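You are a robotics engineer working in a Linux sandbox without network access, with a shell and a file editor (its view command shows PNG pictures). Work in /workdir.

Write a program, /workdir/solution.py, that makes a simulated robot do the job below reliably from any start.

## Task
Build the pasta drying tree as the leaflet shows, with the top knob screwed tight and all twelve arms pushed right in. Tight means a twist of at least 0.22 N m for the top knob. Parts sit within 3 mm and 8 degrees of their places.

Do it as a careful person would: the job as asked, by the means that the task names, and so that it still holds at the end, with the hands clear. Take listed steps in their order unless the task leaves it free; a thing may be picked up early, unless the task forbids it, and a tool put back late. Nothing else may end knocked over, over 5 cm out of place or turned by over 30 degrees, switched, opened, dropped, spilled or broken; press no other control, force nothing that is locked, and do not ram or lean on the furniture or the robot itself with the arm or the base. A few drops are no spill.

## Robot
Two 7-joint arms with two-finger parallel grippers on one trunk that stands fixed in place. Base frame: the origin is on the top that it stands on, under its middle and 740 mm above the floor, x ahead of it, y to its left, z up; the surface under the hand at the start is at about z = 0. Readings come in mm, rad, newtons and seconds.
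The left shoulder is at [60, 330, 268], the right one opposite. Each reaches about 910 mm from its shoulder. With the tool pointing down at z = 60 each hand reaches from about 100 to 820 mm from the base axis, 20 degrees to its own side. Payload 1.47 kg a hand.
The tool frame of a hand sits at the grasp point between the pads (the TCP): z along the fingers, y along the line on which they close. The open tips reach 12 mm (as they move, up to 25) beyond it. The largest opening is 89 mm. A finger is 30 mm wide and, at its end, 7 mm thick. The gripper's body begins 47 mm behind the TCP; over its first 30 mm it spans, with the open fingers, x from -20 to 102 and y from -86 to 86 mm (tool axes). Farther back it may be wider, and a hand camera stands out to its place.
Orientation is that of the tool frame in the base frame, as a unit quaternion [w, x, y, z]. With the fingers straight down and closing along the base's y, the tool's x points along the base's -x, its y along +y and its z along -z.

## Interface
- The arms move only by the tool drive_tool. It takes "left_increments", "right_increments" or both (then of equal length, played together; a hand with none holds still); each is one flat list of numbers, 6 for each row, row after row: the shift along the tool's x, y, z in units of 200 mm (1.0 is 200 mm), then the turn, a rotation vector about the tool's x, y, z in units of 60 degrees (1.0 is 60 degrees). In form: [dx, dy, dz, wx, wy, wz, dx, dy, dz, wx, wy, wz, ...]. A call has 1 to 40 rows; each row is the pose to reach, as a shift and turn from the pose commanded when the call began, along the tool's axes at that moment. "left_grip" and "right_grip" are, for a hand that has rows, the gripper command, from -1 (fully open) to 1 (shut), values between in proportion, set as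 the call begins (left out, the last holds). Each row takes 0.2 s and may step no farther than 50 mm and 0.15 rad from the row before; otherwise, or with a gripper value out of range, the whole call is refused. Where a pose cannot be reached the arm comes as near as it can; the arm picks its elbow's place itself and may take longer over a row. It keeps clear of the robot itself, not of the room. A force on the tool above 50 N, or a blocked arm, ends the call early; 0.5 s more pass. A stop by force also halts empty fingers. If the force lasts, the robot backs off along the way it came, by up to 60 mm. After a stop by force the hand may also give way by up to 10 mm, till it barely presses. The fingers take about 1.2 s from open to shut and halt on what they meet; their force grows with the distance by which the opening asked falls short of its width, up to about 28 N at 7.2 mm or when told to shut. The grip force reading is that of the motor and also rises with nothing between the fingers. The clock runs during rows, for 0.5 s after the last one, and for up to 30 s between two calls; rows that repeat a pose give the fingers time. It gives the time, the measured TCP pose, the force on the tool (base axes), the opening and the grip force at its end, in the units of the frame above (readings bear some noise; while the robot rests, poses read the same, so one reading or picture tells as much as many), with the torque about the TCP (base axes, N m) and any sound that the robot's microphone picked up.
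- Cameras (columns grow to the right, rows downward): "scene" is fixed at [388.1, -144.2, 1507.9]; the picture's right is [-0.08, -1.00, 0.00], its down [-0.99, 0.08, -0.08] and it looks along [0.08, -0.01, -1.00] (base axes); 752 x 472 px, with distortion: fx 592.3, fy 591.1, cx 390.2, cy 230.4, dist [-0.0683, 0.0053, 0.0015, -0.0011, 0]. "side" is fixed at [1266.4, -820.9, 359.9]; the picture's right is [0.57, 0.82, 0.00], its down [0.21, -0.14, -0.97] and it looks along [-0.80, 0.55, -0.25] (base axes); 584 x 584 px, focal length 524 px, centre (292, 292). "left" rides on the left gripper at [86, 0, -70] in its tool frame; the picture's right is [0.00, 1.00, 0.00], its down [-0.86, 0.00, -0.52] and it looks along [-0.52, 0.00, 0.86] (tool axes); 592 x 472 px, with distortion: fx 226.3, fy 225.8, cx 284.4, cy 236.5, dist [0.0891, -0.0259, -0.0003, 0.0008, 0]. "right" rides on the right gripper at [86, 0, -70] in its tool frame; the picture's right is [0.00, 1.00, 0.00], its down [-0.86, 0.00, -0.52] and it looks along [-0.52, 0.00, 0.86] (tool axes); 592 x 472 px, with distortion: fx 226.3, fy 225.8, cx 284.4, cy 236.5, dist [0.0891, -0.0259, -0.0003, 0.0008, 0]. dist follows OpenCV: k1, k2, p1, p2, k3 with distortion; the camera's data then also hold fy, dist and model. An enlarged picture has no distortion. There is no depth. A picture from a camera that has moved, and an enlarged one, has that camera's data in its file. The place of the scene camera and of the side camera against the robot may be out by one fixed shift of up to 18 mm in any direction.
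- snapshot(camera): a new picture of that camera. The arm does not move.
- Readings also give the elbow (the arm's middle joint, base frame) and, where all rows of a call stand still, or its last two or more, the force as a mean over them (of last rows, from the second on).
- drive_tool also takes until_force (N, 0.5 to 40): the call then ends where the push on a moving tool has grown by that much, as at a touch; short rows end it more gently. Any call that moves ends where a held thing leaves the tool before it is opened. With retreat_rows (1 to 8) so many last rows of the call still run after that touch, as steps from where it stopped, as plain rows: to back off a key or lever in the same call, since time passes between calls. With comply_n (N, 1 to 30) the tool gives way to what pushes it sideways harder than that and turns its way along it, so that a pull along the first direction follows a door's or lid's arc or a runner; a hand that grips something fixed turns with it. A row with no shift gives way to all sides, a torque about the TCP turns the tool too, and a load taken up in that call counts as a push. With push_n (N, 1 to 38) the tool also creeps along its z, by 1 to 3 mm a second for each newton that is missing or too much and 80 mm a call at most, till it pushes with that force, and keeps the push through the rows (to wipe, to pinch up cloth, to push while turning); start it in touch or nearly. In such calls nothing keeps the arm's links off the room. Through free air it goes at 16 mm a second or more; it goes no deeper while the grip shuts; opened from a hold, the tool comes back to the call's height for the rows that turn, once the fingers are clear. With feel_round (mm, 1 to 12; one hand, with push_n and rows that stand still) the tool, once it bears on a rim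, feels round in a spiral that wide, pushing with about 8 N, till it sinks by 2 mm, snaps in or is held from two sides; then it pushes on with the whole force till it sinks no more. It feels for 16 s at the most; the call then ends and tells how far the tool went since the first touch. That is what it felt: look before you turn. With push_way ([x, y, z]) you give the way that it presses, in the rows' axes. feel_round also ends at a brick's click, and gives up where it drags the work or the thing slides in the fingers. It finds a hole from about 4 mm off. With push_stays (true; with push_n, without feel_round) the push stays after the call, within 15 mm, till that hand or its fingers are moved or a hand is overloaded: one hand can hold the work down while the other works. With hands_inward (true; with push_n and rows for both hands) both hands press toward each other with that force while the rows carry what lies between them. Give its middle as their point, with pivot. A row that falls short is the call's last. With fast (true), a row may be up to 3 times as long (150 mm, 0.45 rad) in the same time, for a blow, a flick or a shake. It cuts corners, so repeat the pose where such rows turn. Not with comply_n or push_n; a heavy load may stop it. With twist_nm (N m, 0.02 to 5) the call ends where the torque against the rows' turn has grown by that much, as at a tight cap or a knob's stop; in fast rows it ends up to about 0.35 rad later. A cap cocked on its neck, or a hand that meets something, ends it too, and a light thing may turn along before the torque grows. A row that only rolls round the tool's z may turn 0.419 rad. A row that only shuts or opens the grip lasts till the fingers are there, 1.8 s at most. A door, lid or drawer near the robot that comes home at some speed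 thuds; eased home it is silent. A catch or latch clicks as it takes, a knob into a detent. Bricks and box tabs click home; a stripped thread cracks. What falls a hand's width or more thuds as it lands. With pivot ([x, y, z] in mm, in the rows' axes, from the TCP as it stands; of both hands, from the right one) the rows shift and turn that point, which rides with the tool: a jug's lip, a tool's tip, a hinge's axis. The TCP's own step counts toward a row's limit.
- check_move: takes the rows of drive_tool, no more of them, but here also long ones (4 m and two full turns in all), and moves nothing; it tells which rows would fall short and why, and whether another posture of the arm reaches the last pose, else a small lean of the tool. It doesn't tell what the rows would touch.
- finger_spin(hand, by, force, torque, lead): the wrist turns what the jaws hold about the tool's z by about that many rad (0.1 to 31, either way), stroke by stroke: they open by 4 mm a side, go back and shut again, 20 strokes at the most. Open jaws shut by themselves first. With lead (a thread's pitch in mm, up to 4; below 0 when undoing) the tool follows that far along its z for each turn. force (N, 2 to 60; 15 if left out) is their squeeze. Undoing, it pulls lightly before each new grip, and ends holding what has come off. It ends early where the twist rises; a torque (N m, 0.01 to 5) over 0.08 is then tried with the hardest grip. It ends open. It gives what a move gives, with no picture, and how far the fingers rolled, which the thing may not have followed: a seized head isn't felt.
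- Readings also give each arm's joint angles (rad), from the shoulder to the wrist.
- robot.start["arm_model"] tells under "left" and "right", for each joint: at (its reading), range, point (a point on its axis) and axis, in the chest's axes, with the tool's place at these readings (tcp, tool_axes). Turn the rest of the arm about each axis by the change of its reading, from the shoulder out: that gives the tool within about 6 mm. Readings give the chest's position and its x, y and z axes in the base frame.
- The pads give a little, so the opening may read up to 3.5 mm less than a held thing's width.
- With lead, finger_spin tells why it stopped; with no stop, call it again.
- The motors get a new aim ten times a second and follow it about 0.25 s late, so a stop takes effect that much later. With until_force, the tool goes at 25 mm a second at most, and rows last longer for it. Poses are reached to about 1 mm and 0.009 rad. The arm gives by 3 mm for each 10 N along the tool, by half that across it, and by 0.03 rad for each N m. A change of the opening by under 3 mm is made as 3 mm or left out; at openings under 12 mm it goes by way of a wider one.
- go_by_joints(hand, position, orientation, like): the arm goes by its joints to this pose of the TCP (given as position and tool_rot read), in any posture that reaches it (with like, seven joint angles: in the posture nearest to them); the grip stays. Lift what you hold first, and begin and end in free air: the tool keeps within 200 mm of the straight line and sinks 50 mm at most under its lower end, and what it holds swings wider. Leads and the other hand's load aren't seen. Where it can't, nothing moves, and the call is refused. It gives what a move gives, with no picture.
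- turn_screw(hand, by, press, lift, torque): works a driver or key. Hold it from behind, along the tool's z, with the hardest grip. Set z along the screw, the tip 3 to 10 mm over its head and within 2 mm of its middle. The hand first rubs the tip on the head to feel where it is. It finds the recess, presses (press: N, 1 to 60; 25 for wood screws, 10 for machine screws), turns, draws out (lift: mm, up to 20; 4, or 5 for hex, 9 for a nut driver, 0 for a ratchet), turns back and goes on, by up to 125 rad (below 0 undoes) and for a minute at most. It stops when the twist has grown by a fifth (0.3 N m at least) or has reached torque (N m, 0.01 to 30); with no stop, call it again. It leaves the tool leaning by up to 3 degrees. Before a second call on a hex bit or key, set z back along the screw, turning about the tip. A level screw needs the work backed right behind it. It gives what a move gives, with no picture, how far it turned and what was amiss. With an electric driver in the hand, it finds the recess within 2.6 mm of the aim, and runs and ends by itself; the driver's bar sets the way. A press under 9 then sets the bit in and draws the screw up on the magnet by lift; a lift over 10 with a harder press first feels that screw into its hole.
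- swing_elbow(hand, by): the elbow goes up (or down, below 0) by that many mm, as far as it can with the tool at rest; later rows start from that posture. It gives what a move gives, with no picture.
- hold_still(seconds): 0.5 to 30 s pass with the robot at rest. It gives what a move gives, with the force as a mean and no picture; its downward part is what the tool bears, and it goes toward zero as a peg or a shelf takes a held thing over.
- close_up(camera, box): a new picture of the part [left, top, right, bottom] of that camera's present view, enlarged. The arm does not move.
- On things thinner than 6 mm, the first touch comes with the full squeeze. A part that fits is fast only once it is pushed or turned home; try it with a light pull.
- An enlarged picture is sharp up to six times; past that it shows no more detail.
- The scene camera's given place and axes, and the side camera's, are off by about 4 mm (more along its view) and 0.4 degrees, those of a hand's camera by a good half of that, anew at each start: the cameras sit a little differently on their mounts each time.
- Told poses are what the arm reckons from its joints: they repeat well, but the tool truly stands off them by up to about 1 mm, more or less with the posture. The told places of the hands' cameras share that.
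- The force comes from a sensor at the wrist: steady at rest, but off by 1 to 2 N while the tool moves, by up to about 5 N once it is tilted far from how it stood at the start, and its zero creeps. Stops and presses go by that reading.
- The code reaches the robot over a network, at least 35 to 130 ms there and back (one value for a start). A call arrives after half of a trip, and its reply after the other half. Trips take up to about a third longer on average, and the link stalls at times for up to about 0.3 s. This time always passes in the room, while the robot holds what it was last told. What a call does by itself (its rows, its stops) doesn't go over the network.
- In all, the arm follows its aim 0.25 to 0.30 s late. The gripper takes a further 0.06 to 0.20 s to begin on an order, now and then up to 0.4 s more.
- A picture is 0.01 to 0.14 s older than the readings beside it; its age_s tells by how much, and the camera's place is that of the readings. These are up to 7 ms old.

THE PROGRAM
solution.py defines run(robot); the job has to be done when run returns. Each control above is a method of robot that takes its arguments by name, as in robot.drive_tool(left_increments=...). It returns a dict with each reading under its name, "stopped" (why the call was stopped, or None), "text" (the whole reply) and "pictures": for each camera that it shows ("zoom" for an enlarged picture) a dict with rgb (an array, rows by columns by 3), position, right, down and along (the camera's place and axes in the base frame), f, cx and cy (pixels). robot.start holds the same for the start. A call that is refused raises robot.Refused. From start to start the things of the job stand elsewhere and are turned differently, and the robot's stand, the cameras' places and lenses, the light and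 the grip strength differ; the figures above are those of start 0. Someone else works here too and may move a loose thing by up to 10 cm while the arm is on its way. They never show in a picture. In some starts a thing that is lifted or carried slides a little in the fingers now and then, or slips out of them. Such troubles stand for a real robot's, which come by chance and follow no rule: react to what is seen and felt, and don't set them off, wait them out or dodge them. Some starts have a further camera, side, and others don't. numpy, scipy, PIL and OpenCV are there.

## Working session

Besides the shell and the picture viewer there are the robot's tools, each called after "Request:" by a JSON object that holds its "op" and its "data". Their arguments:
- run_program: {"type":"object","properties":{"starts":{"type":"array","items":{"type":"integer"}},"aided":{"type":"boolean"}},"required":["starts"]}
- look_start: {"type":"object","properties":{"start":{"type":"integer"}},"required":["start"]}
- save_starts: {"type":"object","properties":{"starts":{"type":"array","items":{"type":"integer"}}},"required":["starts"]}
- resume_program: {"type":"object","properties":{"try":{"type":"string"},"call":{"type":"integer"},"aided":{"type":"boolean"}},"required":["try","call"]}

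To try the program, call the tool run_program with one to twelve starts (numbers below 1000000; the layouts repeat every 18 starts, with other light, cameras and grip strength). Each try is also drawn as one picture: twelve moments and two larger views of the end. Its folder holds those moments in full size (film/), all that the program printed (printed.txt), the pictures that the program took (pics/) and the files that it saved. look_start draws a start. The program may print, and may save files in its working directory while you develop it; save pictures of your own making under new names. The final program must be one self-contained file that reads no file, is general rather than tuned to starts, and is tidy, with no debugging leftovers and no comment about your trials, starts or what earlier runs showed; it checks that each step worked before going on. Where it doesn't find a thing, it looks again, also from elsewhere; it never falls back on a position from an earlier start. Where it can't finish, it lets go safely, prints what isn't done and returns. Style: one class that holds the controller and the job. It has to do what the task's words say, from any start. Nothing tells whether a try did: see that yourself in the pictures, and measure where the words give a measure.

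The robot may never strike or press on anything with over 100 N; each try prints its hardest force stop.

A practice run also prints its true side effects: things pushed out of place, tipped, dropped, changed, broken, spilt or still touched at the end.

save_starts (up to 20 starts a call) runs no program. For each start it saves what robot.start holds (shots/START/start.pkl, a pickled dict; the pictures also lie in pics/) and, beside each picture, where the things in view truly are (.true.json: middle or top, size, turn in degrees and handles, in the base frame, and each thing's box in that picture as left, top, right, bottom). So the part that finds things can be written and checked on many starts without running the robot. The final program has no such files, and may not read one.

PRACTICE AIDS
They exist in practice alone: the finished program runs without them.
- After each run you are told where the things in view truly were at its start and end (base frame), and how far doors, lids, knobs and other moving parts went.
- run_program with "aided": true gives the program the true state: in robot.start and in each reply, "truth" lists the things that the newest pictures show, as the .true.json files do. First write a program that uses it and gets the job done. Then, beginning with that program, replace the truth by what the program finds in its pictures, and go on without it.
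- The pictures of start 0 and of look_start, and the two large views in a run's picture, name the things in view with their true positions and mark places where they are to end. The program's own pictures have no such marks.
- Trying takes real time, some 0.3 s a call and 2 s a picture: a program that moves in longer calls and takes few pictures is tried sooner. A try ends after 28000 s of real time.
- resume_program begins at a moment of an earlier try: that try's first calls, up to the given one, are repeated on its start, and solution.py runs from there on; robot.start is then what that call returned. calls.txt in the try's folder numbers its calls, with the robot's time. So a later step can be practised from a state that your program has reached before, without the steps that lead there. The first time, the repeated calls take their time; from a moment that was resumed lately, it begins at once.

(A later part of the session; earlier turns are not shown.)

```bash
cd /workdir; cat src/c_vision.py src/c_find.py src/c_room.py
```

```text
def pixels(picture, points):
    """Where points of the base frame show in a picture."""
    C = put(inv(picture['eye']), points)
    x, y = (C[..., i] / np.maximum(C[..., 2], 1) for i in (0, 1))
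    if 'dist' in picture:
        k1, k2, p1, p2, k3 = picture['dist']
        r = np.minimum(x * x + y * y, 3)
        s = 1 + k1 * r + k2 * r ** 2 + k3 * r ** 3
        x, y = x * s + 2 * p1 * x * y + p2 * (r + 2 * x * x), y * s + p1 * (r + 2 * y * y) + 2 * p2 * x * y
    return np.stack([picture['cx'] + picture['f'] * x, picture['cy'] + picture.get('fy', picture['f']) * y], -1)


def sample(image, at):
    return cv2.remap(image, np.float32(at), None, cv2.INTER_LINEAR, borderMode=cv2.BORDER_REPLICATE)


def in_sight(picture, points):
    """Tells which points lie within a picture and not behind the robot."""
    at, eye, balls = pixels(picture, points), picture['eye'][:3, 3], picture['blockers']
    rays, centres = points - eye, balls[:, :3] - eye
    dot = unit(rays) @ centres.T
    along = np.clip(dot, 0, np.linalg.norm(rays, axis=-1)[..., None])
    return (((centres ** 2).sum(1) + along * (along - 2 * dot) > balls[:, 3] ** 2).all(-1)
            & (at > 4).all(-1) & (at < np.array(picture['rgb'].shape[1::-1]) - 5).all(-1)
            & (rays @ picture['eye'][:3, 1] < .74 * (rays @ picture['eye'][:3, 2])))


def rim(radius, hexagon, n):
    """Points round a circle or a hexagon, and the directions of the line there."""
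    if hexagon:
        corners = np.array([heading(k * 60 * DEG) for k in range(7)]) * radius / np.cos(30 * DEG)
        sides = np.diff(corners, axis=0)
        points = corners[:6, None] + sides[:, None] * np.linspace(.2, .8, n // 6)[:, None]
        return points.reshape(-1, 3), np.repeat(unit(sides), n // 6, 0)
    a = (np.arange(n) + .5) * 2 * np.pi / n
    return np.c_[np.cos(a), np.sin(a), 0 * a] * radius, np.c_[-np.sin(a), np.cos(a), 0 * a]


def covered(shape, eye, points):
    """Tells which points a shape hides from the eye; all in the shape's frame."""
    hidden, rays = np.zeros(len(points), bool), eye - points + 1e-9
    for low, high, radius, fillet, _ in shape.get('solids', ()):
        skin = .3 + .4 * fillet
        first, last = np.sort([(low + skin - points[:, 2]) / rays[:, 2], (high - skin - points[:, 2]) / rays[:, 2]], 0)
        first, last = np.maximum(first, 0), np.minimum(last, 1)
        t = np.clip(-(points * rays)[:, :2].sum(1) / (rays[:, :2] ** 2).sum(1), first, last)
        hidden |= (first < last) & (np.linalg.norm((points + t[:, None] * rays)[:, :2], axis=1) < radius - skin)
    return hidden


def outline(shape, eye):
    """Points on the edges that a shape shows to the eye, and the edges' directions; all in the shape's frame."""
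    edges = [(np.linspace(a, b, 12), np.tile(unit(b - a), (12, 1))) for a, b in shape.get('lines', ())]
    away, toward = np.hypot(*eye[:2]), bearing(eye)
    for low, high, radius, fillet, hexagon in shape.get('solids', ()):
        if hexagon:
            corners = np.arange(6) * 60 * DEG
            front = away * np.cos(toward - corners - 30 * DEG) > radius
            shown = front | np.roll(front, 1) if np.linalg.norm(eye) < 200 else front != np.roll(front, 1)
            flanks = [heading(a) * radius / np.cos(30 * DEG) for a in corners[shown]]
        else:
            flanks = [heading(toward + side * np.arccos(radius / away)) * radius for side in (1, -1) if away > radius]
        heights = np.linspace(low + fillet + .5, high - fillet - .5, int(np.clip((high - low) / 3, 6, 40)))
        edges += [(flank + heights[:, None] * UP, np.tile(UP, (len(heights), 1))) for flank in flanks]
        for z, side in ((low + fillet, -1), (high - fillet, 1)):
            points, along = rim(radius - fillet, hexagon, 48 if radius < 25 else 96)
            points[:, 2] = z
            outward, normal = np.cross(along, UP), unit(np.cross(along, eye - points))
            normal *= np.sign((normal * (outward + side * UP)).sum(1))[:, None]
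            grazed = ((normal * outward).sum(1) > -1e-3) & (normal[:, 2] * side > -1e-3)
            edges.append(((points + fillet * normal)[grazed], along[grazed]))
    for T, radius, hexagon in shape.get('holes', ()):
        if unit(eye - T[:3, 3]) @ T[:3, 2] > .25:
            points, along = rim(radius, hexagon, 36)
            edges.append((put(T, points), along @ T[:3, :3].T))
    return tuple(np.vstack(part) for part in zip(*edges))


def fit(scene, sigma, search=True):
    """Adjusts parameters till the edges of a scene lie on the edges in its pictures.

    scene(x) lists (shape, pose, picture); sigma tells how far each parameter may be from zero.
    Returns the parameters and, for each entry of the scene, the share of its edges that were found."""
    sigma, random = np.array(sigma, float), np.random.default_rng(0)
    n = len(sigma)
    x = np.zeros(n)
    for stage in range(-2 * search, 4):
        entries, moved = scene(x * sigma), [scene((x + 1e-3 * e) * sigma) for e in np.eye(n)]
        J, probes = [], []
        for i, (shape, T, picture) in enumerate(entries):
            eye = picture['eye'][:3, 3]
            points, along = outline(shape, put(inv(T), eye))
            seen = in_sight(picture, put(T, points))
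            for other, S, shown_in in entries:
                if shown_in is picture:
                    seen &= ~covered(other, put(inv(S), eye), put(inv(S) @ T, points))
            points, along = points[seen], along[seen]
            at = pixels(picture, put(T, points))
            tangent = unit(pixels(picture, put(T, points + .1 * along)) - at)
            normal = tangent[:, ::-1] * [1, -1]
            J.append(np.stack([((pixels(m[i][2], put(m[i][1], points)) - at) * normal).sum(1) * 1e3 for m in moved], 1))
            probes.append((picture, at, tangent, normal))
        owner, J = np.repeat(np.arange(len(J)), [len(j) for j in J]), np.vstack(J)
        if len(J) < 12:
            return x * sigma, np.zeros(len(entries))
        spread = (1, .4, 0)[min(stage + 2, 2)]
        span = int(np.clip(2.5 * spread * np.linalg.norm(J, axis=1).max(), 8, 120))
        steps, rows = np.arange(-span, span + 1.), np.arange(len(J))
        profiles = np.vstack([sum(sample(picture['log'], (at + a * tangent)[:, None] + normal[:, None] * steps[:, None])
                                  for a in (-2, 0, 2)) / 3 for picture, at, tangent, normal in probes if len(at)])
        contrast, slope = (np.linalg.norm(ndimage.gaussian_filter1d(p, 1., axis=1, order=1, mode='nearest'), axis=2)
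                           for p in (profiles, np.exp(profiles)))
        edge = contrast / (contrast + .05)
        if spread:
            best, scatter = np.zeros(n), np.eye(n) * spread ** 2
            for blur in (span / 16, span / 32, 1, .7):
                trials = np.vstack([best, random.multivariate_normal(best, scatter, 1200)])
                columns = np.clip(np.rint(trials @ J.T) + span, 0, 2 * span).astype(int)
                score = (ndimage.gaussian_filter1d(edge, max(blur, .7), axis=1)[rows, columns].mean(1)
                         - .002 * ((trials + x) ** 2).sum(1))
                elite = trials[np.argsort(-score)[:25]]
                best, scatter = elite[0], np.cov(elite.T).reshape(n, n) * 1.5 + np.eye(n) * 1e-6
            x = x + best
            continue
        width = 3 if stage < 2 else 2
        j = np.argmax((contrast * np.exp(-.5 * (steps / width) ** 2))[:, 1:-1], 1) + 1
        for _ in range(2):
            j = np.clip(j + np.sign(slope[rows, j + 1] - slope[rows, j - 1]).astype(int)
                        * (np.maximum(slope[rows, j + 1], slope[rows, j - 1]) > slope[rows, j]), 1, 2 * span - 1)
        a, b, c = slope[rows, j - 1], slope[rows, j], slope[rows, j + 1]
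        gap = steps[j] + np.clip(.5 * (a - c) / np.minimum(a - 2 * b + c, -1e-9), -.5, .5)
        trust, change = edge[rows, j] * (b >= np.maximum(a, c)), np.zeros(n)
        for _ in range(4):
            weighted = J.T * trust / (1 + ((gap - J @ change) * 2 / width) ** 2) ** 2
            change = np.linalg.solve(weighted @ J + 2 * np.eye(n), weighted @ gap - 2 * x)
        x = x + change
    found = (np.abs(gap - J @ change) < 1.5) & (trust > .2)
    return x * sigma, np.bincount(owner, found, len(entries)) / np.maximum(np.bincount(owner, None, len(entries)), 20)


def tint(picture, points):
    """Lightness, redness and blueness at some points, as logarithms."""
    red, green, blue = np.moveaxis(sample(picture['log'], pixels(picture, points)), -1, 0)
    return np.stack([green, red - green, blue - green], -1)


def top_view(picture, middle, radius, height):
    """The tints of a level square in cells of 2 mm, which cells are seen well, and the cells' places."""
    span = np.arange(-radius, radius, 2.)
    places = np.stack([*np.meshgrid(middle[0] + span, middle[1] + span, indexing='ij'), np.full((len(span),) * 2, height)], -1)
    coarse = places[2::4, 2::4]
    seen = in_sight(picture, coarse) & (unit(coarse - picture['eye'][:3, 3])[..., 2] < -.62)
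    return tint(picture, places), cv2.resize(np.uint8(seen), (len(span),) * 2, interpolation=cv2.INTER_NEAREST) > 0, places


def peaks(score, least, apart):
    """The highest local maxima of an array, highest first."""
    tops = np.argwhere((score > least) & (score == ndimage.maximum_filter(score, apart)))
    return sorted(map(tuple, tops), key=lambda index: -score[index])[:24]


def spot_rods(feature, seen, width, length, beside):
    """Cells and headings of the bars that stand out to both sides all along their length."""
    size, side = feature.shape[::-1], round(beside / 2)
    best, headings = np.zeros(feature.shape), np.zeros(feature.shape)
    for degrees in range(0, 180, 4):
        M = cv2.getRotationMatrix2D((size[0] / 2, size[1] / 2), 90 - degrees, 1)
        turned = cv2.warpAffine(np.float32(np.dstack([feature, seen])), M, size)
        inner, outer = (cv2.blur(turned[..., 0], (7, n)) for n in (int(width / 8) * 2 + 1, 1))
        ridge = inner - np.maximum(np.roll(outer, side, 0), np.roll(outer, -side, 0))
        score = cv2.blur(np.tanh(1.5 * ridge) * turned[..., 1], (int(length / 4) * 2 + 1, 1))
        score = cv2.warpAffine(score, M, size, flags=cv2.WARP_INVERSE_MAP | cv2.INTER_LINEAR)
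        headings[score > best] = degrees * DEG
        best = np.maximum(best, score)
    return [(cell, headings[cell]) for cell in peaks(ndimage.gaussian_filter(best, .7), .4, 9)]


def spot_discs(feature, seen, radii):
    """Cells in the middle of the discs that stand out nearly all round."""
    smooth = cv2.GaussianBlur(feature, (0, 0), .7 + radii[0] / 16)
    inner, outer = (np.array([np.roll(smooth, np.rint(heading(k * 30 * DEG)[:2] * r / 2).astype(int), (0, 1))
                              for k in range(12)]) for r in radii)
    return [(cell, 0.) for cell in peaks(np.sort(inner - outer, 0)[1:7].mean(0) * seen, .4, int(radii[1]))]


def bulk(name):
    """The two ends and the radius of a part's largest piece."""
    return max(SHAPES[name]['solids'], key=lambda solid: (solid[1] - solid[0]) * solid[2] ** 2)[:3]


def length(name):
    return SHAPES[name]['solids'][-1][1]


def middle(name, T):
    return put(T, UP * length(name) / 2)


def racked(T):
    """Tells whether an arm lies in a rack."""
    return middle('arm', T)[2] > 19 and abs(T[2, 2]) < 2.5 * DEG


def capsule(name, T):
    """A capsule that roughly covers a part."""
    return np.r_[put(T, [4 * UP, (length(name) - 4) * UP]).ravel(), max(solid[2] for solid in SHAPES[name]['solids'])]


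def cover(name):
    """Balls that cover a part, as rows of centre and radius."""
    if name == 'foot':
        return np.c_[rim(70, False, 18)[0] + 9 * UP, np.full(18, 17)]
    return np.array([(0, 0, z, radius + 2) for low, high, radius, _, _ in SHAPES[name]['solids']
                     for z in np.linspace(low, high, int((high - low) / max(radius, 10)) + 3)[1:-1]])


def lying(name, T, x):
    """Moves a part on the table: by x and y, about the vertical and, where x goes on, by height and pitch."""
    x, half = np.r_[x, 0, 0], shift(z=length(name) / 2)
    about = turn(y=x[2]) @ turn(x=x[4]) if name in RODS else turn(z=x[2])
    return shift(x[0], x[1], x[3]) @ T @ half @ about @ inv(half)


def looks_like(picture, name, T, ends=False):
    """Tells whether a part's colour differs from its surroundings as it should, with wood all round."""
    weights, contrast, _, radii, _ = LOOKS[name]
    low, high, radius = bulk(name)
    if name in RODS:
        rings = [np.linspace((x, 0, low + 4), (x, 0, high - 4), 36) for x in (0, radii[1], -radii[1])]
    else:
        rings = [rim(r, False, 36)[0] + UP * high for r in radii]
    far = rim(length(name) / 2 + 20 if name in RODS else radius + 22, False, 36)[0]
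    points = np.array([put(T, ring) for ring in rings] + [far + middle(name, T)])
    tints, seen = tint(picture, points), in_sight(picture, points)
    shown = seen[:-1].all(0)
    if shown.mean() < .4 or not seen[-1].any() or np.percentile((tints[-1] @ (0, 1, -1))[seen[-1]], 65) < .25:
        return False
    step = ((tints[0] - tints[1:-1]) @ weights).mean(0)[shown] / contrast
    return np.percentile(step, 40) > .55 and (not ends or min(step[:3].mean(), step[-3:].mean()) > .2)


def find_parts(picture, names, centre, radius):
    """Lists name, pose and certainty of the loose parts that a picture shows whole, around a point."""
    tints, seen, places = top_view(picture, centre, radius, 20.)
    eye, found = picture['eye'][:3, 3], []
    for name in (name for name in LOOKS if name in names):
        weights, contrast, heights, radii, least = LOOKS[name]
        low, high, size = bulk(name)
        feature = np.float32(tints @ weights) / contrast
        spots = spot_rods(feature, seen, 2 * size, high - low, radii[1]) if name in RODS else spot_discs(feature, seen, radii)
        for cell, angle in spots:
            if found and capsule_gaps(places[cell][None], np.array([capsule(*f[:2]) for f in found])) < 4:
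                continue
            guesses = []
            for height in heights:
                at = eye + (places[cell] - eye) * (eye[2] - height) / (eye[2] - 20)
                ways = (1,) if name == 'arm' else (1, -1)
                guesses += [level(at, way * heading(angle)) @ shift(z=-(low + high) / 2) for way in ways
                            ] if name in RODS else [shift(*at[:2])]
            if name == 'foot':
                ring = put(guesses[0], rim(62, False, 72)[0] + 36 * UP)
                yellow = ndimage.uniform_filter1d(-tint(picture, ring[None])[0, :, 2], 3, mode='wrap')
                guesses = [guesses[0] @ turn(z=(np.argmax(yellow) + .5) * 5 * DEG)]
            fits = []
            for guess in (guess for guess in guesses if looks_like(picture, name, guess)):
                sigma = [5, 5, .04] if name in RODS else [5, 5, .05 if name == 'foot' else .3]
                x, share = fit(lambda x: [(SHAPES[name], lying(name, guess, x), picture)], sigma)
                fits.append((name, lying(name, guess, x), share[0]))
            _, T, share = max(fits, key=lambda f: f[2], default=(name, None, 0))
            if share > least and looks_like(picture, name, T, name in RODS):
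                around = outline(SHAPES[name], put(inv(T), eye))[0]
                if in_sight(picture, put(T, np.vstack([around, UP * [[-8], [length(name) + 8]]]))).all():
                    found.append((name, T, share))
    return found


def stereo(a, b):
    """The points that two pictures, taken side by side, show alike."""
    base = b['eye'][:3, 3] - a['eye'][:3, 3]
    x = unit(base)
    y = unit(np.cross(a['eye'][:3, 2], x))
    focus, width, height, most = 240., 640, 500, 112
    u, v = np.meshgrid(np.arange(width + most, dtype=float), np.arange(height, dtype=float))
    rays = np.dstack([(u - most - width / 2) / focus, (v - height / 2) / focus, np.ones_like(u)]) @ [x, y, np.cross(x, y)]
    views = [sample(cv2.GaussianBlur(p['rgb'], (0, 0), .7), pixels(p, p['eye'][:3, 3] + 100 * rays)) for p in (a, b)]
    apart = cv2.StereoSGBM_create(0, most, 5, P1=600, P2=4000, disp12MaxDiff=1, uniquenessRatio=10, speckleWindowSize=150,
                                  speckleRange=1, mode=cv2.STEREO_SGBM_MODE_HH).compute(*views) / 16
    grey = [np.float32(view.mean(2)) for view in views]
    first, second = (cv2.Sobel(g, cv2.CV_32F, 1, 0) / 8 for g in (grey[0], sample(grey[1], np.dstack([u - apart, v]))))
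    both, power, other = (cv2.blur(p, (7, 7)) for p in (first * second, first ** 2, second ** 2))
    sure = (apart > 12) & (both > .8 * np.sqrt(np.abs(power * other))) & (power > .3)
    points = a['eye'][:3, 3] + rays[sure] * (focus * np.linalg.norm(base) / apart[sure])[:, None]
    for picture in (a, b):
        wide = dict(picture, blockers=picture['blockers'] * [1, 1, 1, 1.3])
        points = points[in_sight(wide, points + 15 * unit(points - picture['eye'][:3, 3]))]
    return points


def cells_under(points):
    """The index of the map's cells under some points."""
    index = np.rint((points[:, :2] - MAP_CORNER[:2]) / MAP_CELL).astype(int)
    return tuple(np.clip(index, 0, np.subtract(MAP_SHAPE[:2], 1)).T)


def cell_counts(points):
    """How many points lie over each cell of the map."""
    bounds = [MAP_CORNER[i] + MAP_CELL * (np.arange(MAP_SHAPE[i] + 1) - .5) for i in (0, 1)]
    return np.histogram2d(points[:, 0], points[:, 1], bounds)[0]


def hull(cells):
    """The convex hull of some cells of the map."""
    filled = np.zeros(cells.shape, np.uint8)
    if cells.any():
        cv2.fillConvexPoly(filled, cv2.convexHull(np.int32(np.argwhere(cells)[:, ::-1])), 1)
    return filled > 0


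def level_cells(points, height, tolerance, least):
    """The cells that belong to wide surfaces at some height."""
    dense = ndimage.uniform_filter(cell_counts(points[np.abs(points[:, 2] - height) < tolerance]), 3) > least
    return large(ndimage.binary_opening(dense, iterations=1), 150)


def large(cells, least):
    groups = ndimage.label(ndimage.binary_dilation(cells, iterations=2))[0]
    return cells & (np.bincount(groups.ravel(), cells.ravel())[groups] >= least)


def height_map(points, known):
    """The height of what stands taller than the loose parts. A wall may stand wherever no table or floor was seen."""
    tall = points[(points[:, 2] > 65) & (points[:, 2] < 700)]
    above, below = (ndimage.gaussian_filter(cell_counts(p), 1) for p in (tall, points[np.abs(points[:, 2] - 10) < 30]))
    heights = np.zeros(MAP_SHAPE[:2])
    for z in range(65, 700, 15):
        heights[ndimage.gaussian_filter(cell_counts(tall[tall[:, 2] > z]), 1) > 1.2] = z + 15
    heights = ndimage.grey_dilation(ndimage.grey_closing(heights * large((heights > 0) & (above > below), 30), 7), 3)
    seen = ndimage.binary_erosion(hull(level_cells(points, 0, 12, 2) | level_cells(points, FLOOR, 60, 1)), iterations=2,
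                                  border_value=1)
    return np.where(hull(seen | known), heights, 2000)
```

```bash
cd /workdir; cat src/e_see.py src/h_main.py src/z_dev.py
```

```text
    # ----- seeing

    def picture(self, hand, points=None):
        """A picture by a hand's camera: a whole one, or one enlarged around some points."""
        if points is None:
            picture = self.lens[hand] = self.call('snapshot', camera=hand)['pictures'][hand]
        else:
            at = pixels(dict(self.lens[hand], eye=self.tool(hand) @ self.mount[hand]), points)
            size = np.array(self.lens[hand]['rgb'].shape[1::-1])
            half = np.clip(np.ptp(at, axis=0) / 2 + 14, 42, size / 2)
            centre = np.clip((at.max(0) + at.min(0)) / 2, half, size - half)
            box = np.rint(np.r_[centre - half, centre + half]).tolist()
            picture = self.call('close_up', camera=hand, box=box)['pictures']['zoom']
        half, tip = self.opening(hand) / 2, fingertip(self.opening(hand))
        fingers = np.array([(x, side * y, z, r) for side in (1, -1) for x, y, z, r in
                            [(x, half + 7, tip - back, 8.5) for x in (-7, 7) for back in range(4, 46, 6)]
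                            + [(0, half + 18, tip - 52, 20), (0, half / 2 + 46, -48, 22)]])
        fingers[:, :3] = put(self.tool(hand), fingers[:, :3])
        arms = [self.as_capsules(h, self.joints(h))[:21 if h == hand else None, 3:] for h in HANDS]
        return dict(picture, eye=self.tool(hand) @ self.mount.get(hand, CAMERA), blockers=np.vstack([fingers, beads(MAST), *arms]),
                    log=np.log(cv2.GaussianBlur(np.float32(picture['rgb']), (0, 0), .7) + 25))

    def calibrate(self, hand):
        """Finds the camera's place on the hand from where it shows the open fingers."""
        pictures = [dict(self.picture(hand), eye=CAMERA, blockers=np.zeros((0, 4)))]
        x, share = fit(lambda x: [(FINGERS, shift(*x), picture) for picture in pictures], [2.5] * 3)
        self.log('calibrate', hand, x, share)  #D
        self.mount[hand] = shift(*-x) @ CAMERA
        if share.mean() < .7:
            self.rise([hand], 40)
            raise RuntimeError(f'the {hand} camera does not show the fingers clearly')

    def chart(self, hand, end):
        """Takes two pictures, here and at the pose end, and adds what they show to the map of the room."""
        first = self.picture(hand)
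        self.move({hand: end})
        if np.linalg.norm(self.tool(hand)[:3, 3] - end[:3, 3]) < 30:
            points = stereo(first, self.picture(hand))[::2]
            if self.tree is not None:
                points = points[np.linalg.norm((points - self.tree[:3, 3])[:, :2], axis=1) > 210]
            self.cloud = np.vstack([self.cloud, points])
        for h in HANDS:
            for x, y, _, radius in np.vstack([self.as_capsules(h, self.joints(h))[:, 3:], np.r_[SHOULDER[h], 130]]):
                self.known |= np.hypot(MAP[..., 0] - x, MAP[..., 1] - y) < radius + 30
        self.update_map()

    def update_map(self):
        heights = height_map(self.cloud, self.known)
        self.room = MAP_CELL * ndimage.distance_transform_edt(heights[..., None] <= np.arange(MAP_SHAPE[2]) * MAP_CELL)
        self.table = hull(level_cells(self.cloud, 0, 12, 1)) & (heights == 0)

    def glance(self, target):
        """Looks down on a place from high up, and notes the parts and the bare table there."""
        options = []
        for hand in (hand for hand in HANDS if not self.held[hand]):
            inward = unit((SHOULDER[hand] + (350, 0, 0) - target) * (1, 1, 0))
            for aside, height in ((0, 600), (130, 560), (260, 520)):
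                eye = target + aside * inward + height * UP
                for side in self.random.random() + np.arange(8) * 45 * DEG:
                    T = turn(*np.cross(-UP, unit(target - eye))) @ downward((0, 0, 0), side, 13 * DEG)
                    T = shift(*(eye - put(T, CAMERA[:3, 3]))) @ T
                    poses = [T @ shift(y=-90), T]
                    options.append((self.effort(hand, poses, floors=[330] * 2) + aside / 110, hand, poses))
        self.unseen[np.linalg.norm(MAP - target, axis=2) < 130] *= .4
        cost, hand, poses = min(options, key=lambda option: option[0], default=(np.inf, None, None))
        self.log('glance', target, hand, cost)  #D
        if cost == np.inf:
            return
        eye = put(poses[1], CAMERA[:3, 3])
        cone = [np.r_[target, target + (eye - target) * part, radius] for part, radius in ((.3, 200), (.9, 60))]
        self.reach(hand, poses, cone, floors=[330] * 2)
        if self.opening(hand) < 85:
            self.grip([hand], 90)
        self.chart(hand, poses[1])
        corners = [(x, y, 100) for x in (-72, 72) for y in (-95, 8)]
        picture = self.picture(hand, put(self.tool(hand) @ self.mount[hand], corners))
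        picture['blockers'] = np.vstack([picture['blockers'], beads(self.standing())])
        names = [name for name in LOOKS if name not in self.fitted and (name != 'foot' or self.tree is None)]
        found = find_parts(picture, names, target, 420)
        self.log('  found', [(name, round(share, 2)) for name, _, share in found])  #D
        for name, T, share in found:
            self.note(name, T, share - .5 * (1 - unit(picture['eye'][:3, 3] - middle(name, T))[2]))
        seen = in_sight(picture, MAP) & (unit(MAP - picture['eye'][:3, 3])[..., 2] < -.75)
        self.unseen *= 1 - .9 * ndimage.uniform_filter(np.float32(ndimage.binary_erosion(seen, iterations=4)), 9)
        if (seen & self.table).sum() > 100:
            tints = tint(picture, MAP)
            self.bare |= seen & (np.abs(tints - np.median(tints[seen & self.table], 0)) < (.4, .15, .15)).all(2)

    def note(self, name, T, certainty):
        """Keeps a part in mind, unless a surer sighting contradicts it."""
        def clashes(other, S, _):
            if other == name != 'arm':
                return True
            core = np.linspace(*put(T, np.outer([.25, .75], UP) * length(name)), 9)
            return np.median(capsule_gaps(core * (1, 1, 0), capsule(other, S)[None] * (1, 1, 0, 1, 1, 0, 1))) < 9

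        rivals = [part for part in self.loose if clashes(*part)]
        if all(part[2] <= certainty for part in rivals):
            self.forget(*rivals)
            self.loose.append((name, T, certainty))

    def forget(self, *parts):
        self.loose = [part for part in self.loose if not any(part is gone for gone in parts)]

    def suspect(self, place, radius):
        """Makes the next search begin around a place."""
        self.unseen = np.maximum(self.unseen, .2 + 6 * (np.linalg.norm((MAP - place)[..., :2], axis=2) < radius))

    def search(self, wanted, looks, sure=0.):
        """Looks over the table till as many of each part are known as wanted; tells whether they are."""
        within = np.min([np.linalg.norm((MAP - SHOULDER[hand])[..., :2], axis=2) for hand in HANDS], 0)
        for look in range(looks + 1):
            if all(sum(part[0] == name and part[2] > sure for part in self.loose) >= n for name, n in wanted.items()):
                return True
            if look < looks:
                need = ndimage.gaussian_filter(self.unseen * self.table * (within < 800) * (within > 80), 11)
                self.glance(MAP[np.unravel_index(np.argmax(need), need.shape)])
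        return False

    def find(self, name):
        if not self.search({name: 1}, 9):
            raise RuntimeError(f'the {name} is nowhere to be seen')
        return next(part for part in self.loose if part[0] == name)

    def measure(self, hand, part):
        """Looks closely at a loose part under the hand and returns what is now known of it."""
        def fitted(guess, sigma):
            x, share = fit(lambda x: [(SHAPES[name], lying(name, guess, x), picture)], sigma)
            return share[0], lying(name, guess, x)

        name, T, _ = part
        around = [rim(bulk(name)[2] + 8, False, 8)[0] + z * UP for z in (-8, length(name) + 8)]
        picture = self.picture(hand, put(T, np.vstack(around)))
        if name in RODS:
            resting = [level(middle(name, T) * (1, 1, 0) + z * UP, T[:3, 2] * (1, 1, 0)) @ shift(z=-length(name) / 2)
                       for z in LOOKS[name][2]]
            fits = [fitted(guess, [6, 6, .04]) for guess in resting]
            leaning = max((fitted(guess, [4, 4, .03, 5, .05]) for _, guess in fits), key=lambda f: f[0])
            fits += [leaning] * int(leaning[0] > max(f[0] for f in fits) + .08)
        else:
            fits = [fitted(T, [6, 6, .06 if name == 'foot' else .3])]
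        share, T = max(fits, key=lambda f: f[0])
        self.log('measure', name, middle(name, T), np.degrees([bearing(T[:3, 2 * (name in RODS)]), T[2, 2] * (name in RODS)]), [round(f[0], 2) for f in fits], name in RODS and (round(leaning[0], 2), middle(name, leaning[1])[2].round(1), np.degrees(leaning[1][2, 2]).round(1)), looks_like(picture, name, T, name in RODS))  #D
        self.draw(picture, [(SHAPES[name], T)])  #D
        self.forget(part)
        if share < .6 or not looks_like(picture, name, T, name in RODS):
            self.suspect(middle(name, part[1]), 130)
            raise RuntimeError(f'the {name} is not where it was')
        self.note(name, T, 2.)
        return self.loose[-1]

    def still_holds(self, hand):
        """Makes sure that the fingers still hold their part."""
        name = self.held[hand][0]
        if abs(self.opening(hand) - GRIPS[name][0]) > 4:
            self.held[hand] = None
            self.suspect(self.tool(hand)[:3, 3], 200)
            raise RuntimeError(f'the {name} is not in the {hand} hand as it should be')

    def check_hold(self, hand, also=np.zeros((0, 3))):
        """Measures how the part sits in the fingers, from a picture that also shows some points. Returns the picture."""
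        def moved(x):
            return nudge(np.r_[x[:5], 0]) @ hold @ turn(z=x[5])

        self.still_holds(hand)
        name, hold = self.held[hand]
        near = np.vstack([rim(bulk(name)[2] + 3, False, 8)[0] + z * UP for z in (-3, min(length(name), 40))])
        picture, tool = self.picture(hand, np.vstack([put(self.tool(hand) @ hold, near), also])), self.tool(hand)
        (small, fair), (large, best) = (
            fit(lambda x: [(SHAPES[name], tool @ moved(x), picture)], sigma, search)
            for sigma, search in (([.5, .3, .5, .004, .003, .06], False), ([3, .4, 3, .005, .06, .1], True)))
        x = large if best[0] > fair[0] + .06 else small
        self.log('  hold', hand, name, small[:3], np.degrees(small[3:]), fair, large[:3], np.degrees(large[3:]), best)  #D
        self.draw(picture, [(SHAPES[name], tool @ moved(x))])  #D
        self.held[hand] = name, moved(x)
        return picture

    def locate(self, hand, picture, shapes, frame, sigma):
        """Corrects a frame by a picture of the shapes that stand in it; sigma is for its shift and its turn."""
        load = [(SHAPES[self.held[hand][0]], self.tool(hand) @ self.held[hand][1], picture)] if self.held[hand] else []

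        def scene(x):
            return [(shape, frame @ nudge(x) @ T, picture) for shape, T in shapes] + load

        x, share = fit(scene, sigma)
        self.log('  locate', hand, x[:3], np.degrees(x[3:]), share)  #D
        self.draw(picture, [entry[:2] for entry in scene(x)])  #D
        if share[0] < .45:
            raise RuntimeError('the tree does not look as it should')
        return frame @ shift(*x[:3]) @ turn(z=x[5])

    def stack(self, above, holes=()):
        """The shape of the trunk as far as it is built, from some height up."""
        solids = [(max(low + SEATS[name][2, 3], above), high + SEATS[name][2, 3], *rest) for name in self.fitted if name != 'wand'
                  for low, high, *rest in SHAPES[name]['solids'] if high + SEATS[name][2, 3] > above]
        return dict(solids=solids, holes=[ARM_HOLES[hole] for hole in holes])

    # ----- the whole job

    def prepare(self):
        """Raises the hands, measures their cameras, maps the room and looks for the parts."""
        if self.room is None:
            goals = {}
            for hand in HANDS:
                out = (self.tool(hand)[:3, 3] - SHOULDER[hand]) * (1, 1, 0)
                goals[hand] = pose(SHOULDER[hand] * (1, 1, 0) + unit(out) * min(np.linalg.norm(out), 560)
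                                   + (430 + 30 * self.setbacks) * UP, self.tool(hand)[:3, :3])
            self.move(goals, 35, width=90)
            for hand in HANDS:
                self.calibrate(hand)
            for hand in HANDS:
                self.chart(hand, min((self.tool(hand) @ shift(y=y) for y in (90, -90)),
                                     key=lambda T: np.linalg.norm(T[:3, 3] - SHOULDER[hand])))
        self.search({name: 12 if name == 'arm' else 1 for name in LOOKS}, 7, .6)
        self.log('loose', sorted((name, middle(name, T).round().tolist(), round(c, 2)) for name, T, c in self.loose))  #D
        self.ready = True

    def steps_left(self):
        """What remains to be done, in the leaflet's order: words and action for each step."""
        steps = [('look for the parts', self.prepare)] * (not self.ready)
        steps += [('stand the foot', self.place_foot)] * (self.tree is None)
        steps += [(f'fit the {name}', partial(self.mount_part, name)) for name in SEATS if name not in self.fitted]
        steps += [('screw the knob tight', self.screw_knob)] * (not self.tight)
        loose = sum(not self.arms.get(hole) for hole in range(12))
        return steps + [(f'push in {loose} arms', self.fit_pair)] * bool(loose)

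    def build(self):
        """Works through the steps. One that fails is tried again, several times."""
        while self.steps_left() and self.setbacks < 7:
            words, step = self.steps_left()[0]
            self.checkpoint(words)  #D
            try:
                step()
                self.setbacks = 0
            except (RuntimeError, self.robot.Refused) as trouble:
                print(f'Could not {words}: {trouble}')
                self.setbacks += 1
        self.finish()
        if self.steps_left():
            print('Not done:', '; '.join(words for words, _ in self.steps_left()))
        else:
            print('The tree is built.')

    def finish(self):
        """Puts down what the hands still hold and takes them clear."""
        for hand in HANDS:
            for _ in range(3):
                try:
                    if self.held[hand] and self.held[hand][0] in self.fitted + ['foot']:
                        self.let_go(hand)
                    elif self.held[hand]:
                        self.set_down(hand, self.handy_places(hand, self.held[hand][0]))
                    if self.tree is not None:
                        self.make_way(hand, np.array([np.r_[self.tree[:3, 3], put(self.tree, 200 * UP), 170]]))
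                    break
                except (RuntimeError, self.robot.Refused) as trouble:
                    print(f'Could not clear the {hand} hand: {trouble}')


def run(robot):
    TreeBuilder(robot).build()


import pickle, time, os, sys, builtins, zipfile


def keep(name, data):
    with zipfile.ZipFile('dump.zip', 'a') as z:
        z.writestr(name, data if isinstance(data, bytes) else pickle.dumps(data))


LOG = open('log.txt', 'w')


def print(*a, **k):
    builtins.print(*a, **dict(k, file=LOG, flush=True))
    if 'file' not in k:
        builtins.print(*a)


np.set_printoptions(legacy='1.25')
np.set_printoptions(precision=2, suppress=True, linewidth=250)


class Dev(TreeBuilder):
    n = 0

    def call(self, name, **a):
        r = TreeBuilder.call(self, name, **a)
        self.n += 1
        self.truth = r.get('truth')
        extra = [l for l in r['text'].split('\n') if l and not l.startswith(('left_', 'right_', 'chest', 't:', 'left joints', 'right joints'))]
        if name not in ('snapshot', 'close_up') and (r['stopped'] or extra):
            self.log('  !', name, ' | '.join(e.split('; the commanded')[0] for e in extra)[:200])
        return r

    def log(self, *a):
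        print(self.n, round(self.now['t']), *[round(float(v), 2) if isinstance(v, (float, np.floating)) else v for v in a], flush=True, file=LOG)

    def picture(self, hand, points=None):
        p = TreeBuilder.picture(self, hand, points)
        p['n'] = self.n
        if points is not None:
            keep(f'pic{self.n:04d}.pkl', dict({k: v for k, v in p.items() if k != 'log'}, truth=self.truth, hand=hand, tool=self.tool(hand), held=self.held[hand],
                             tree=self.tree, fitted=list(self.fitted), arms=dict(self.arms), by=sys._getframe(1).f_code.co_name))
        return p

    def draw(self, picture, entries):
        im = picture['rgb'][..., ::-1].copy()
        for shape, T in entries:
            pts = outline(shape, put(inv(T), picture['eye'][:3, 3]))[0]
            for u in pixels(picture, put(T, pts)):
                cv2.circle(im, (int(round(u[0] * 8)), int(round(u[1] * 8))), 6, (0, 255, 0), -1, cv2.LINE_AA, 3)
        self.drawn = getattr(self, 'drawn', 0) + 1
        keep(f'ent{self.n:04d}_{self.drawn % 10}.pkl', entries)
        keep(f'fit{self.n:04d}_{self.drawn % 10}.jpg', cv2.imencode('.jpg', im)[1].tobytes())

    def checkpoint(self, words):
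        self.log('==', words, f'cpu {time.process_time():.0f} real {time.time() - self.t0:.0f}')
        D = {k: v for k, v in self.__dict__.items() if k not in ('robot', 'now', 't0')}
        D['room'] = None
        D['cloud'] = np.int16(np.clip(D['cloud'], -3000, 3000).round())
        D['lens'] = {h: dict(p) for h, p in D['lens'].items()}
        D['now'] = {k: v for k, v in self.now.items() if k != 'pictures'}
        if self.n != getattr(self, 'kept', None):
            self.kept = self.n
            keep(f'ck{self.n:04d}.pkl', D)
        if STOP and STOP in words:
            raise StopIteration


def run(robot):
    b = Dev(robot)
    b.t0 = time.time()
    if RESUME:
        D = pickle.load(open(RESUME, 'rb'))
        D.pop('now')
        b.__dict__.update(D)
        b.cloud = np.float64(b.cloud)
        if len(b.cloud):
            b.update_map()
    try:
        script(b) if 'script' in globals() else b.build()
    except StopIteration:
        pass
    b.log('end', f'cpu {time.process_time():.0f} real {time.time() - b.t0:.0f}')
```

```bash
cd /workdir; cat src/f_job.py
```

```text
    # ----- taking and putting down

    def grips(self, name, T, awkward=False):
        """Poses of the tool in a loose part's frame; awkward ones serve only to bring the part to a better place."""
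        if name not in RODS:
            return [downward(UP * GRIPS[name][2], side * 30 * DEG, lean * DEG)
                    for lean in ((0, -25, 25, -45) if awkward else (0,)) for side in range(12)
                    if name != 'foot' or side % 6 in (0, 1, 5)]
        if name == 'arm':
            grip = rod_grip(75, 24.5 - min(middle(name, T)[2] + 1, 9), 0) if awkward else ARM_GRIP
            return [grip, END_FOR_END @ grip]
        along, above = (120, 8) if name == 'post' else (95, 16)
        return [rod_grip(along, max(above, 27 - middle(name, T)[2]), lean * DEG) for lean in (40, 30, 50)]

    def rate_grips(self, hand, part, grips):
        """Lists cost and grip for the ways in which a hand can take a part, best first."""
        name, T, _ = part
        width, rated = GRIPS[name][1], []
        others = np.array([capsule(*other[:2]) for other in self.loose if other is not part] + [np.r_[[-1e4] * 6, 0]])
        tips = [(x, side * (width / 2 + 5), fingertip(width) - 5) for x in (-9, 0, 9) for side in (1, -1)]
        for i, grip in enumerate(grips):
            at = put(T @ grip, tips)
            cost = (max(0, 13 - capsule_gaps(at, others).min()) / 3) ** 2 + 3 * (i > 0) * (name in ('post', 'wand'))
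            if name not in RODS:
                cost += 4 * (1 + (T @ grip)[2, 2]) + 2 * (1 - self.bare[cells_under(at)].mean())
            cost += self.effort(hand, [shift(z=70) @ T @ grip, T @ grip], width=width)
            rated += [(cost, grip)] * int(cost < np.inf)
        return sorted(rated, key=lambda option: option[0])

    def hover(self, hand, part, grip):
        """Brings the open hand over a part and measures that part."""
        name, T, _ = part
        above = shift(z=70) @ T @ grip
        view = [np.r_[middle(name, T), put(above, CAMERA[:3, 3]), 70]]
        if self.opening(hand) > GRIPS[name][1] + 20:
            self.grip([hand], GRIPS[name][1])
        self.reach(hand, [above, T @ grip], view, width=GRIPS[name][1])
        self.move({hand: above}, width=GRIPS[name][1], rest=2)
        return self.measure(hand, part)

    def take(self, hand, part, grips):
        """Takes the part under the hand, with the one of the grips that is nearest to the hand's pose."""
        name, T, _ = part
        goal = min((T @ grip for grip in grips), key=lambda G: np.linalg.norm(offset(inv(self.tool(hand)) @ G)[3:]))
        if name not in RODS:
            goal = pose(goal[:3, 3], self.tool(hand)[:3, :3])
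        self.move({hand: shift(z=42) @ goal})
        if not self.lower(hand, goal, 5):
            self.rise([hand], 1.5)
        short = self.tool(hand)[2, 3] - goal[2, 3]
        if short < 6:
            self.grip([hand], 0, 2)
        self.log('take', hand, name, offset(inv(goal) @ self.tool(hand))[:3], self.opening(hand))  #D
        self.forget(part)
        if short >= 6 or abs(self.opening(hand) - GRIPS[name][0]) > 3.5:
            self.grip([hand], GRIPS[name][1])
            self.rise([hand], 80)
            self.suspect(middle(name, T), 130)
            raise RuntimeError(f'the {hand} hand did not get hold of the {name}')
        if name == 'arm' and T[:3, 2] @ goal[:3, 0] > 0:
            T = T @ END_FOR_END
        hold, self.source[hand] = inv(self.tool(hand)) @ T, T
        centre = (0, 0, np.clip((inv(T) @ goal)[2, 3], 0, length(name)))
        self.held[hand] = name, shift(y=-put(hold, centre)[1]) @ hold
        if name not in RODS:
            self.bare[np.linalg.norm(MAP - T[:3, 3], axis=2) < bulk(name)[2] + 20] = True
        if name != 'foot':
            self.rise([hand], 12, 6)
            self.rise([hand], 70)
            self.still_holds(hand)

    def let_go(self, hand, back=0., up=75.):
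        """Opens the fingers and takes them clear: back along themselves, then up."""
        self.grip([hand], GRIPS[self.held[hand][0]][1], 1)
        self.held[hand] = None
        if back:
            self.move({hand: self.tool(hand) @ shift(z=-back)}, 15, 0)
        self.rise([hand], up, 15)

    def set_down(self, hand, places):
        """Puts the held part at the handiest of some places, else back where it was; returns the place."""
        name, hold = self.held[hand]
        place = min([self.source[hand]] * (not places) + places, key=lambda T: self.effort(hand, [shift(z=80) @ T @ inv(hold), T @ inv(hold)]))
        self.reach(hand, [shift(z=80) @ place @ inv(hold), place @ inv(hold)])
        self.check_hold(hand)
        goal = place @ inv(self.held[hand][1])
        self.move({hand: shift(z=30) @ goal})
        self.lower(hand, shift(z=-1.5) @ goal, 3)
        self.let_go(hand)
        self.note(name, place, 2.)
        return place

    def free_places(self, radius, ignore=()):
        """The places where a disc could stand on the bare table, if some parts were gone."""
        bare = self.bare.copy()
        for part in self.loose:
            gaps = capsule_gaps(MAP, capsule(*part[:2])[None] * (1, 1, 0, 1, 1, 0, 1))
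            if any(part is gone for gone in ignore):
                bare |= gaps < 20
        for part in self.loose:
            if not any(part is gone for gone in ignore):
                bare &= capsule_gaps(MAP, capsule(*part[:2])[None] * (1, 1, 0, 1, 1, 0, 1)) > 4
        bare = ndimage.median_filter(bare, 3) & ndimage.binary_erosion(self.table, iterations=2)
        if self.tree is not None:
            bare &= np.linalg.norm(MAP - self.tree[:3, 3] * (1, 1, 0), axis=2) > 110
        return ndimage.distance_transform_edt(bare) * MAP_CELL > radius

    def handy_places(self, hand, name, avoid=None):
        """Some poses on the bare table for a part, well within a hand's reach."""
        free = self.free_places(38 if name in RODS else 52)
        if avoid is not None:
            free &= np.linalg.norm(MAP - avoid, axis=2) > 140
        spots, places = MAP[free], []
        cost = np.abs(np.linalg.norm((spots - SHOULDER[hand])[:, :2], axis=1) - 420) + np.maximum(0, 250 - spots[:, 0])
        for at in spots[np.argsort(cost + 80 * self.random.random(len(cost)))]:
            for angle in np.arange(6) * 60 * DEG + self.random.random():
                T = (level(at + bulk(name)[2] * UP, heading(angle)) @ shift(z=-length(name) / 2) if name in RODS
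                     else shift(*at) @ turn(z=angle))
                places += [T] * bool(free[cells_under(put(T, np.linspace(0, length(name), 9)[:, None] * UP))].all())
            if len(places) >= 18:
                break
        return places

    def holder(self, name):
        return next((hand for hand in HANDS if self.held[hand] and self.held[hand][0] == name), None)

    def fetch(self, name, awkward=False, then=lambda hand: 0):
        """Takes a part with the hand that suits it and what follows; returns that hand, or None if neither can."""
        if self.holder(name):
            return self.holder(name)
        part = self.find(name)
        options = [(cost + then(hand), hand, grip) for hand in HANDS if not self.held[hand]
                   for cost, grip in self.rate_grips(hand, part, self.grips(*part[:2], awkward))[:1]]
        cost, hand, grip = min(options, key=lambda option: option[0], default=(np.inf, None, None))
        self.log('fetch', name, [(h, round(c, 1)) for c, h, _ in options])  #D
        if cost == np.inf:
            return None
        part = self.hover(hand, part, grip)
        self.take(hand, part, self.grips(*part[:2], awkward))
        return hand

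    def move_aside(self, name, avoid=None):
        hand = self.fetch(name, True)
        if not hand:
            raise RuntimeError(f'the {name} is out of reach')
        self.set_down(hand, self.handy_places(hand, name, avoid))

    # ----- the foot and the trunk

    def choose_site(self, foot):
        """A place for the tree at which the hands can face each other over a wide enough angle."""
        here = foot[1][:3, 3] * (1, 1, 0)
        movable = [part for part in self.loose if part[0] not in RODS]
        places = np.vstack([here, MAP[::2, ::2][self.free_places(98, movable)[::2, ::2]]])
        reach = np.array([np.linalg.norm((places - SHOULDER[hand])[:, :2], axis=1) for hand in HANDS])
        toil = np.linalg.norm(places - here, axis=1) / 400 + 2.5 * (places != here).any(1) + sum(
            np.linalg.norm(places - T[:3, 3], axis=1) < 105 + bulk(name)[2] for name, T, _ in movable if name != 'foot') * (places != here).any(1)
        guess = toil + (np.maximum(0, 330 - reach.min(0)) + np.maximum(0, reach.max(0) - 720) + np.maximum(0, 280 - places[:, 0])) / 40
        rated = []
        for i in np.argsort(guess):
            if len(rated) < 8 and all(np.linalg.norm(places[i] - place) > 35 for _, place in rated):
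                ease = self.facing_costs(places[i])
                rated.append((ndimage.maximum_filter1d(ndimage.median_filter(ease, 3), 6, mode='constant', cval=np.inf).min() + toil[i], places[i]))
                self.log('site', places[i], rated[-1][0], toil[i], ease.round(1))  #D
                if rated[0][0] < 4:
                    break
        return min(rated, key=lambda option: option[0])[1]

    def place_foot(self):
        if not self.holder('foot'):
            foot = self.find('foot')
            self.site = self.choose_site(foot)
            if np.linalg.norm(self.site[:2] - foot[1][:2, 3]) < 5:
                self.forget(foot)
                self.tree = foot[1]
                return
            for name, T, _ in self.loose:
                if name not in RODS + ('foot',) and np.linalg.norm(self.site - T[:3, 3]) < 105 + bulk(name)[2]:
                    self.move_aside(name, self.site)
        hand = self.fetch('foot', True)
        if not hand:
            raise RuntimeError('the foot is out of reach')
        start = self.tool(hand) @ self.held[hand][1]
        here = start[:3, 3] * (1, 1, 0)
        posts = np.array([(0, 0, 0, 0, 0, 0, 55)] + [np.r_[np.tile(SHOULDER[h] * (1, 1, 0), 2), 64] for h in HANDS])
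        ways = [np.vstack([np.linspace(here, via, 12), np.linspace(via, self.site, 12)])
                for via in [(here + self.site) / 2] + [here + 150 * heading(k * 15 * DEG) for k in range(24)]]
        way = max(ways, key=lambda way: min(capsule_gaps(way[3:], posts).min(), 110) - np.linalg.norm(way[12] - self.site) / 100)
        height = 8 if self.free_places(80)[cells_under(way)].all() else 40
        self.make_way(OTHER[hand], np.array([np.r_[place, place + 400 * UP, 130] for place in way[::4]]))
        self.rise([hand], height, 5)
        for place in (way[12], self.site):
            self.still_holds(hand)
            self.move({hand: shift(*(place - (self.tool(hand) @ self.held[hand][1])[:3, 3]) * (1, 1, 0)) @ self.tool(hand)}, 15)
        self.still_holds(hand)
        self.lower(hand, shift(z=-height - 3) @ self.tool(hand), 14)
        T = self.tool(hand) @ self.held[hand][1]
        self.let_go(hand)
        self.tree = self.measure(hand, ('foot', shift(*T[:2, 3]) @ turn(z=bearing(T[:3, 0])), 1))[1]
        self.forget(self.loose[-1])

    def seatings(self, name, hold):
        """For each turn in which a part fits: that turn, and the tool's poses on the way there."""
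        entry = 44 if name in RODS else 294
        heights = np.array([entry + (60 if name in RODS else 65), entry + 30, SEATS[name][2, 3] + 6 * (name == 'cherry')])
        count = 6 if name in ('post', 'cherry', 'walnut') else 12
        for spin in np.arange(count) * 2 * np.pi / count:
            poses = [self.tree @ shift(SEATS[name][0, 3], 0, z) @ turn(z=spin) @ inv(hold) for z in heights]
            yield spin, poses + [poses[-1] @ shift(z=-55)] * (name in RODS)

    def seating_effort(self, hand, name, hold, poses):
        """The cost of fitting a part by some poses; the wand's fingers have to pass the post."""
        cost = self.effort(hand, poses, load=(name, hold), things=self.standing()[int(name not in RODS):])
        if name == 'wand':
            cost += 6 * max(0, .3 + poses[-1][:3, 2] @ self.tree[:3, 0])
        return cost

    def mount_part(self, name):
        """Puts one of the trunk's parts in its place. The knob stays in the fingers."""
        def then(hand):
            hold = inv(self.grips(name, shift(z=22))[0])
            return min(self.seating_effort(hand, name, hold, poses) for _, poses in self.seatings(name, hold))

        hand = self.fetch(name, then=then)
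        if not hand:
            self.move_aside(name)
            hand = self.fetch(name, then=then)
        if not hand:
            raise RuntimeError(f'the {name} is out of reach')
        hold = self.held[hand][1]
        spin, poses = min(self.seatings(name, hold), key=lambda option: self.seating_effort(hand, name, hold, option[1]))
        entry = shift(SEATS[name][0, 3], 0, 44 if name in RODS else 294)
        self.reach(hand, poses, [np.r_[put(self.tree @ entry, (0, 0, 0)), put(poses[0], CAMERA[:3, 3]), 50]],
                   things=self.standing()[int(name not in RODS):])
        if not any(self.slide_in(hand, name, entry, spin, aside) for aside in (0, 0, 1.5, -1.5)):
            self.rise([hand], 60, 15)
            raise RuntimeError(f'the {name} does not go in')
        if name == 'post':
            self.drop_post(hand)
        elif name != 'knob':
            self.let_go(hand, *((55, 40) if name in RODS else (0, 365 - self.tool(hand)[2, 3])))
        self.fitted.append(name)

    def slide_in(self, hand, name, entry, spin, aside):
        """Aims the held part at its place, or a little beyond as the camera sees it, and lowers it till it is in."""
        def tool_at(height):
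            return frame @ shift(z=height) @ turn(z=spin) @ inv(self.held[hand][1])

        frame = self.tree @ entry
        self.move({hand: tool_at(14 if name in RODS else 65)}, 15)
        if name == 'post':
            shapes, shown, sigma = [(SHAPES['foot'], inv(entry))], (26, -26, 4), [6, 6, .5, 1e-4, 1e-4, .08]
        elif name == 'wand':
            shapes, shown, sigma = [(CUP, shift(z=-26))], (20, -26, 4), [4, 4, .5, 1e-4, 1e-4, 1e-4]
        else:
            shapes, shown, sigma = [(self.stack(185), inv(entry))], (30, -75, 4), [4, 4, .5, .01, .01, .05]
        points = put(frame, np.vstack([rim(shown[0], False, 8)[0] + z * UP for z in shown[1:]]))
        picture = self.check_hold(hand, points)
        frame = self.locate(hand, picture, shapes, frame, sigma)
        if name != 'wand':
            self.tree = frame @ inv(entry)
            self.tree[2, 3] = 0
        frame = shift(*aside * unit((frame - picture['eye'])[:3, 3] * (1, 1, 0))) @ frame
        self.move({hand: tool_at(10)}, 15, 0)
        self.move({hand: tool_at(4)}, 4)
        self.tare([hand])
        seat = SEATS[name][2, 3] - entry[2, 3] + {'cherry': 6, 'knob': 7.5}.get(name, 0)
        hold, frames = self.held[hand][1], {hand: frame @ turn(z=spin)}
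        for _ in range(4):
            careful = (0, 100) if name in RODS + ('knob',) else (-seat - 16, 100)
            self.lower(hand, frames[hand] @ shift(z=seat - 2 * (name != 'cherry')) @ inv(hold), 5, careful)
            height = (inv(frame) @ self.tool(hand) @ hold)[2, 3]
            self.log('seat', name, height, height - seat, self.force(hand))  #D
            if height < (-7 if name == 'post' else seat + 2.5):
                return True
            if not self.wriggle(frames, {hand: hold}, height - 2.5):
                break
        self.press(frames, {hand: hold}, 0)
        return False

    def wriggle(self, frames, holds, floor):
        """Turns a part that is stuck to and fro under a light push; tells whether it sank to floor."""
        hand, = frames
        twists = [side * (base + step) for base in range(0, 6 + 12 * min(self.setbacks, 2), 6)
                  for side in (1, -1) for step in (3, 6)]
        for change in np.diff([0] + twists) * DEG:
            if self.press(frames, holds, 6, floor)[0][0] < floor:
                return True
            turned = frames[hand] @ turn(z=change)
            self.move({hand: turned @ inv(frames[hand]) @ self.tool(hand)})
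            frames[hand] = turned
        return self.press(frames, holds, 6, floor)[0][0] < floor

    def drop_post(self, hand):
        """Lets the post, which a firm grip would jam, slide home by its weight, and makes sure that it did."""
        gripping = self.tool(hand)
        self.grip([hand], 34, 2)
        self.let_go(hand, 55, 40)
        picture = self.picture(hand, put(self.tree, [(x, y, z) for x in (-20, 20) for y in (-20, 20) for z in (35, 250)]))
        x, share = fit(lambda x: [(SHAPES['post'], self.tree @ SEATS['post'] @ nudge(x), picture)], [2, 2, 8, .015, .015, .05])
        self.log('post stands', x[:3], np.degrees(x[3:]), share)  #D
        self.draw(picture, [(SHAPES['post'], self.tree @ SEATS['post'] @ nudge(x))])  #D
        if share[0] < .4:
            self.suspect(self.tree[:3, 3], 250)
            raise RuntimeError('the post does not stand')
        if x[2] > 4:
            self.move({hand: gripping @ shift(z=-40)})
            self.move({hand: gripping}, 10)
            self.grip([hand], 0, 1)
            self.held[hand] = 'post', inv(self.tool(hand)) @ self.tree @ SEATS['post'] @ nudge(x)
            self.rise([hand], 60, 8)
            raise RuntimeError('the post is stuck')

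    def twist(self, hand):
        """The torque that holds the tool back from turning clockwise."""
        return -np.array(self.now[hand + '_torque']) @ self.tool(hand)[:3, 2]

    def screw_knob(self):
        """Turns the knob down in strokes till it is tight."""
        hand = self.holder('knob')

        def roll(angle, step, lead=0., rest=0, **options):
            start, n = self.tool(hand), int(abs(angle) / step) + 1
            rows = [start @ shift(z=lead * angle * i / n / (2 * np.pi)) @ turn(z=angle * i / n) for i in range(1, n + 1)]
            return self.drive({hand: rows + rows[-1:] * rest}, **options)

        for stroke in range(24):
            if stroke:
                self.grip([hand], 48)
                roll(-2.2 - self.joints(hand)[6], .4)
                self.grip([hand], 0, 1)
                if abs(self.opening(hand) - GRIPS['knob'][0]) > 4:
                    self.fitted.remove('knob')
                self.still_holds(hand)
            zero = self.twist(hand)
            free = roll(max(2.2 - self.joints(hand)[6], .5), .25, 1.25, twist_nm=.12)
            self.log('stroke', stroke, self.tool(hand)[:3, 3], self.joints(hand), self.force(hand), round(self.twist(hand) - zero, 3), self.opening(hand), self.now['stopped'])  #D
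            if not free:
                for _ in range(12):
                    roll(.02, .03, rest=2)
                    self.log('   ', round(self.twist(hand) - zero, 3), self.joints(hand)[6], self.tool(hand)[2, 3])  #D
                    if self.twist(hand) - zero > .32:
                        self.tight = True
                        self.let_go(hand, up=60)
                        return
        raise RuntimeError('the knob does not get tight')
```

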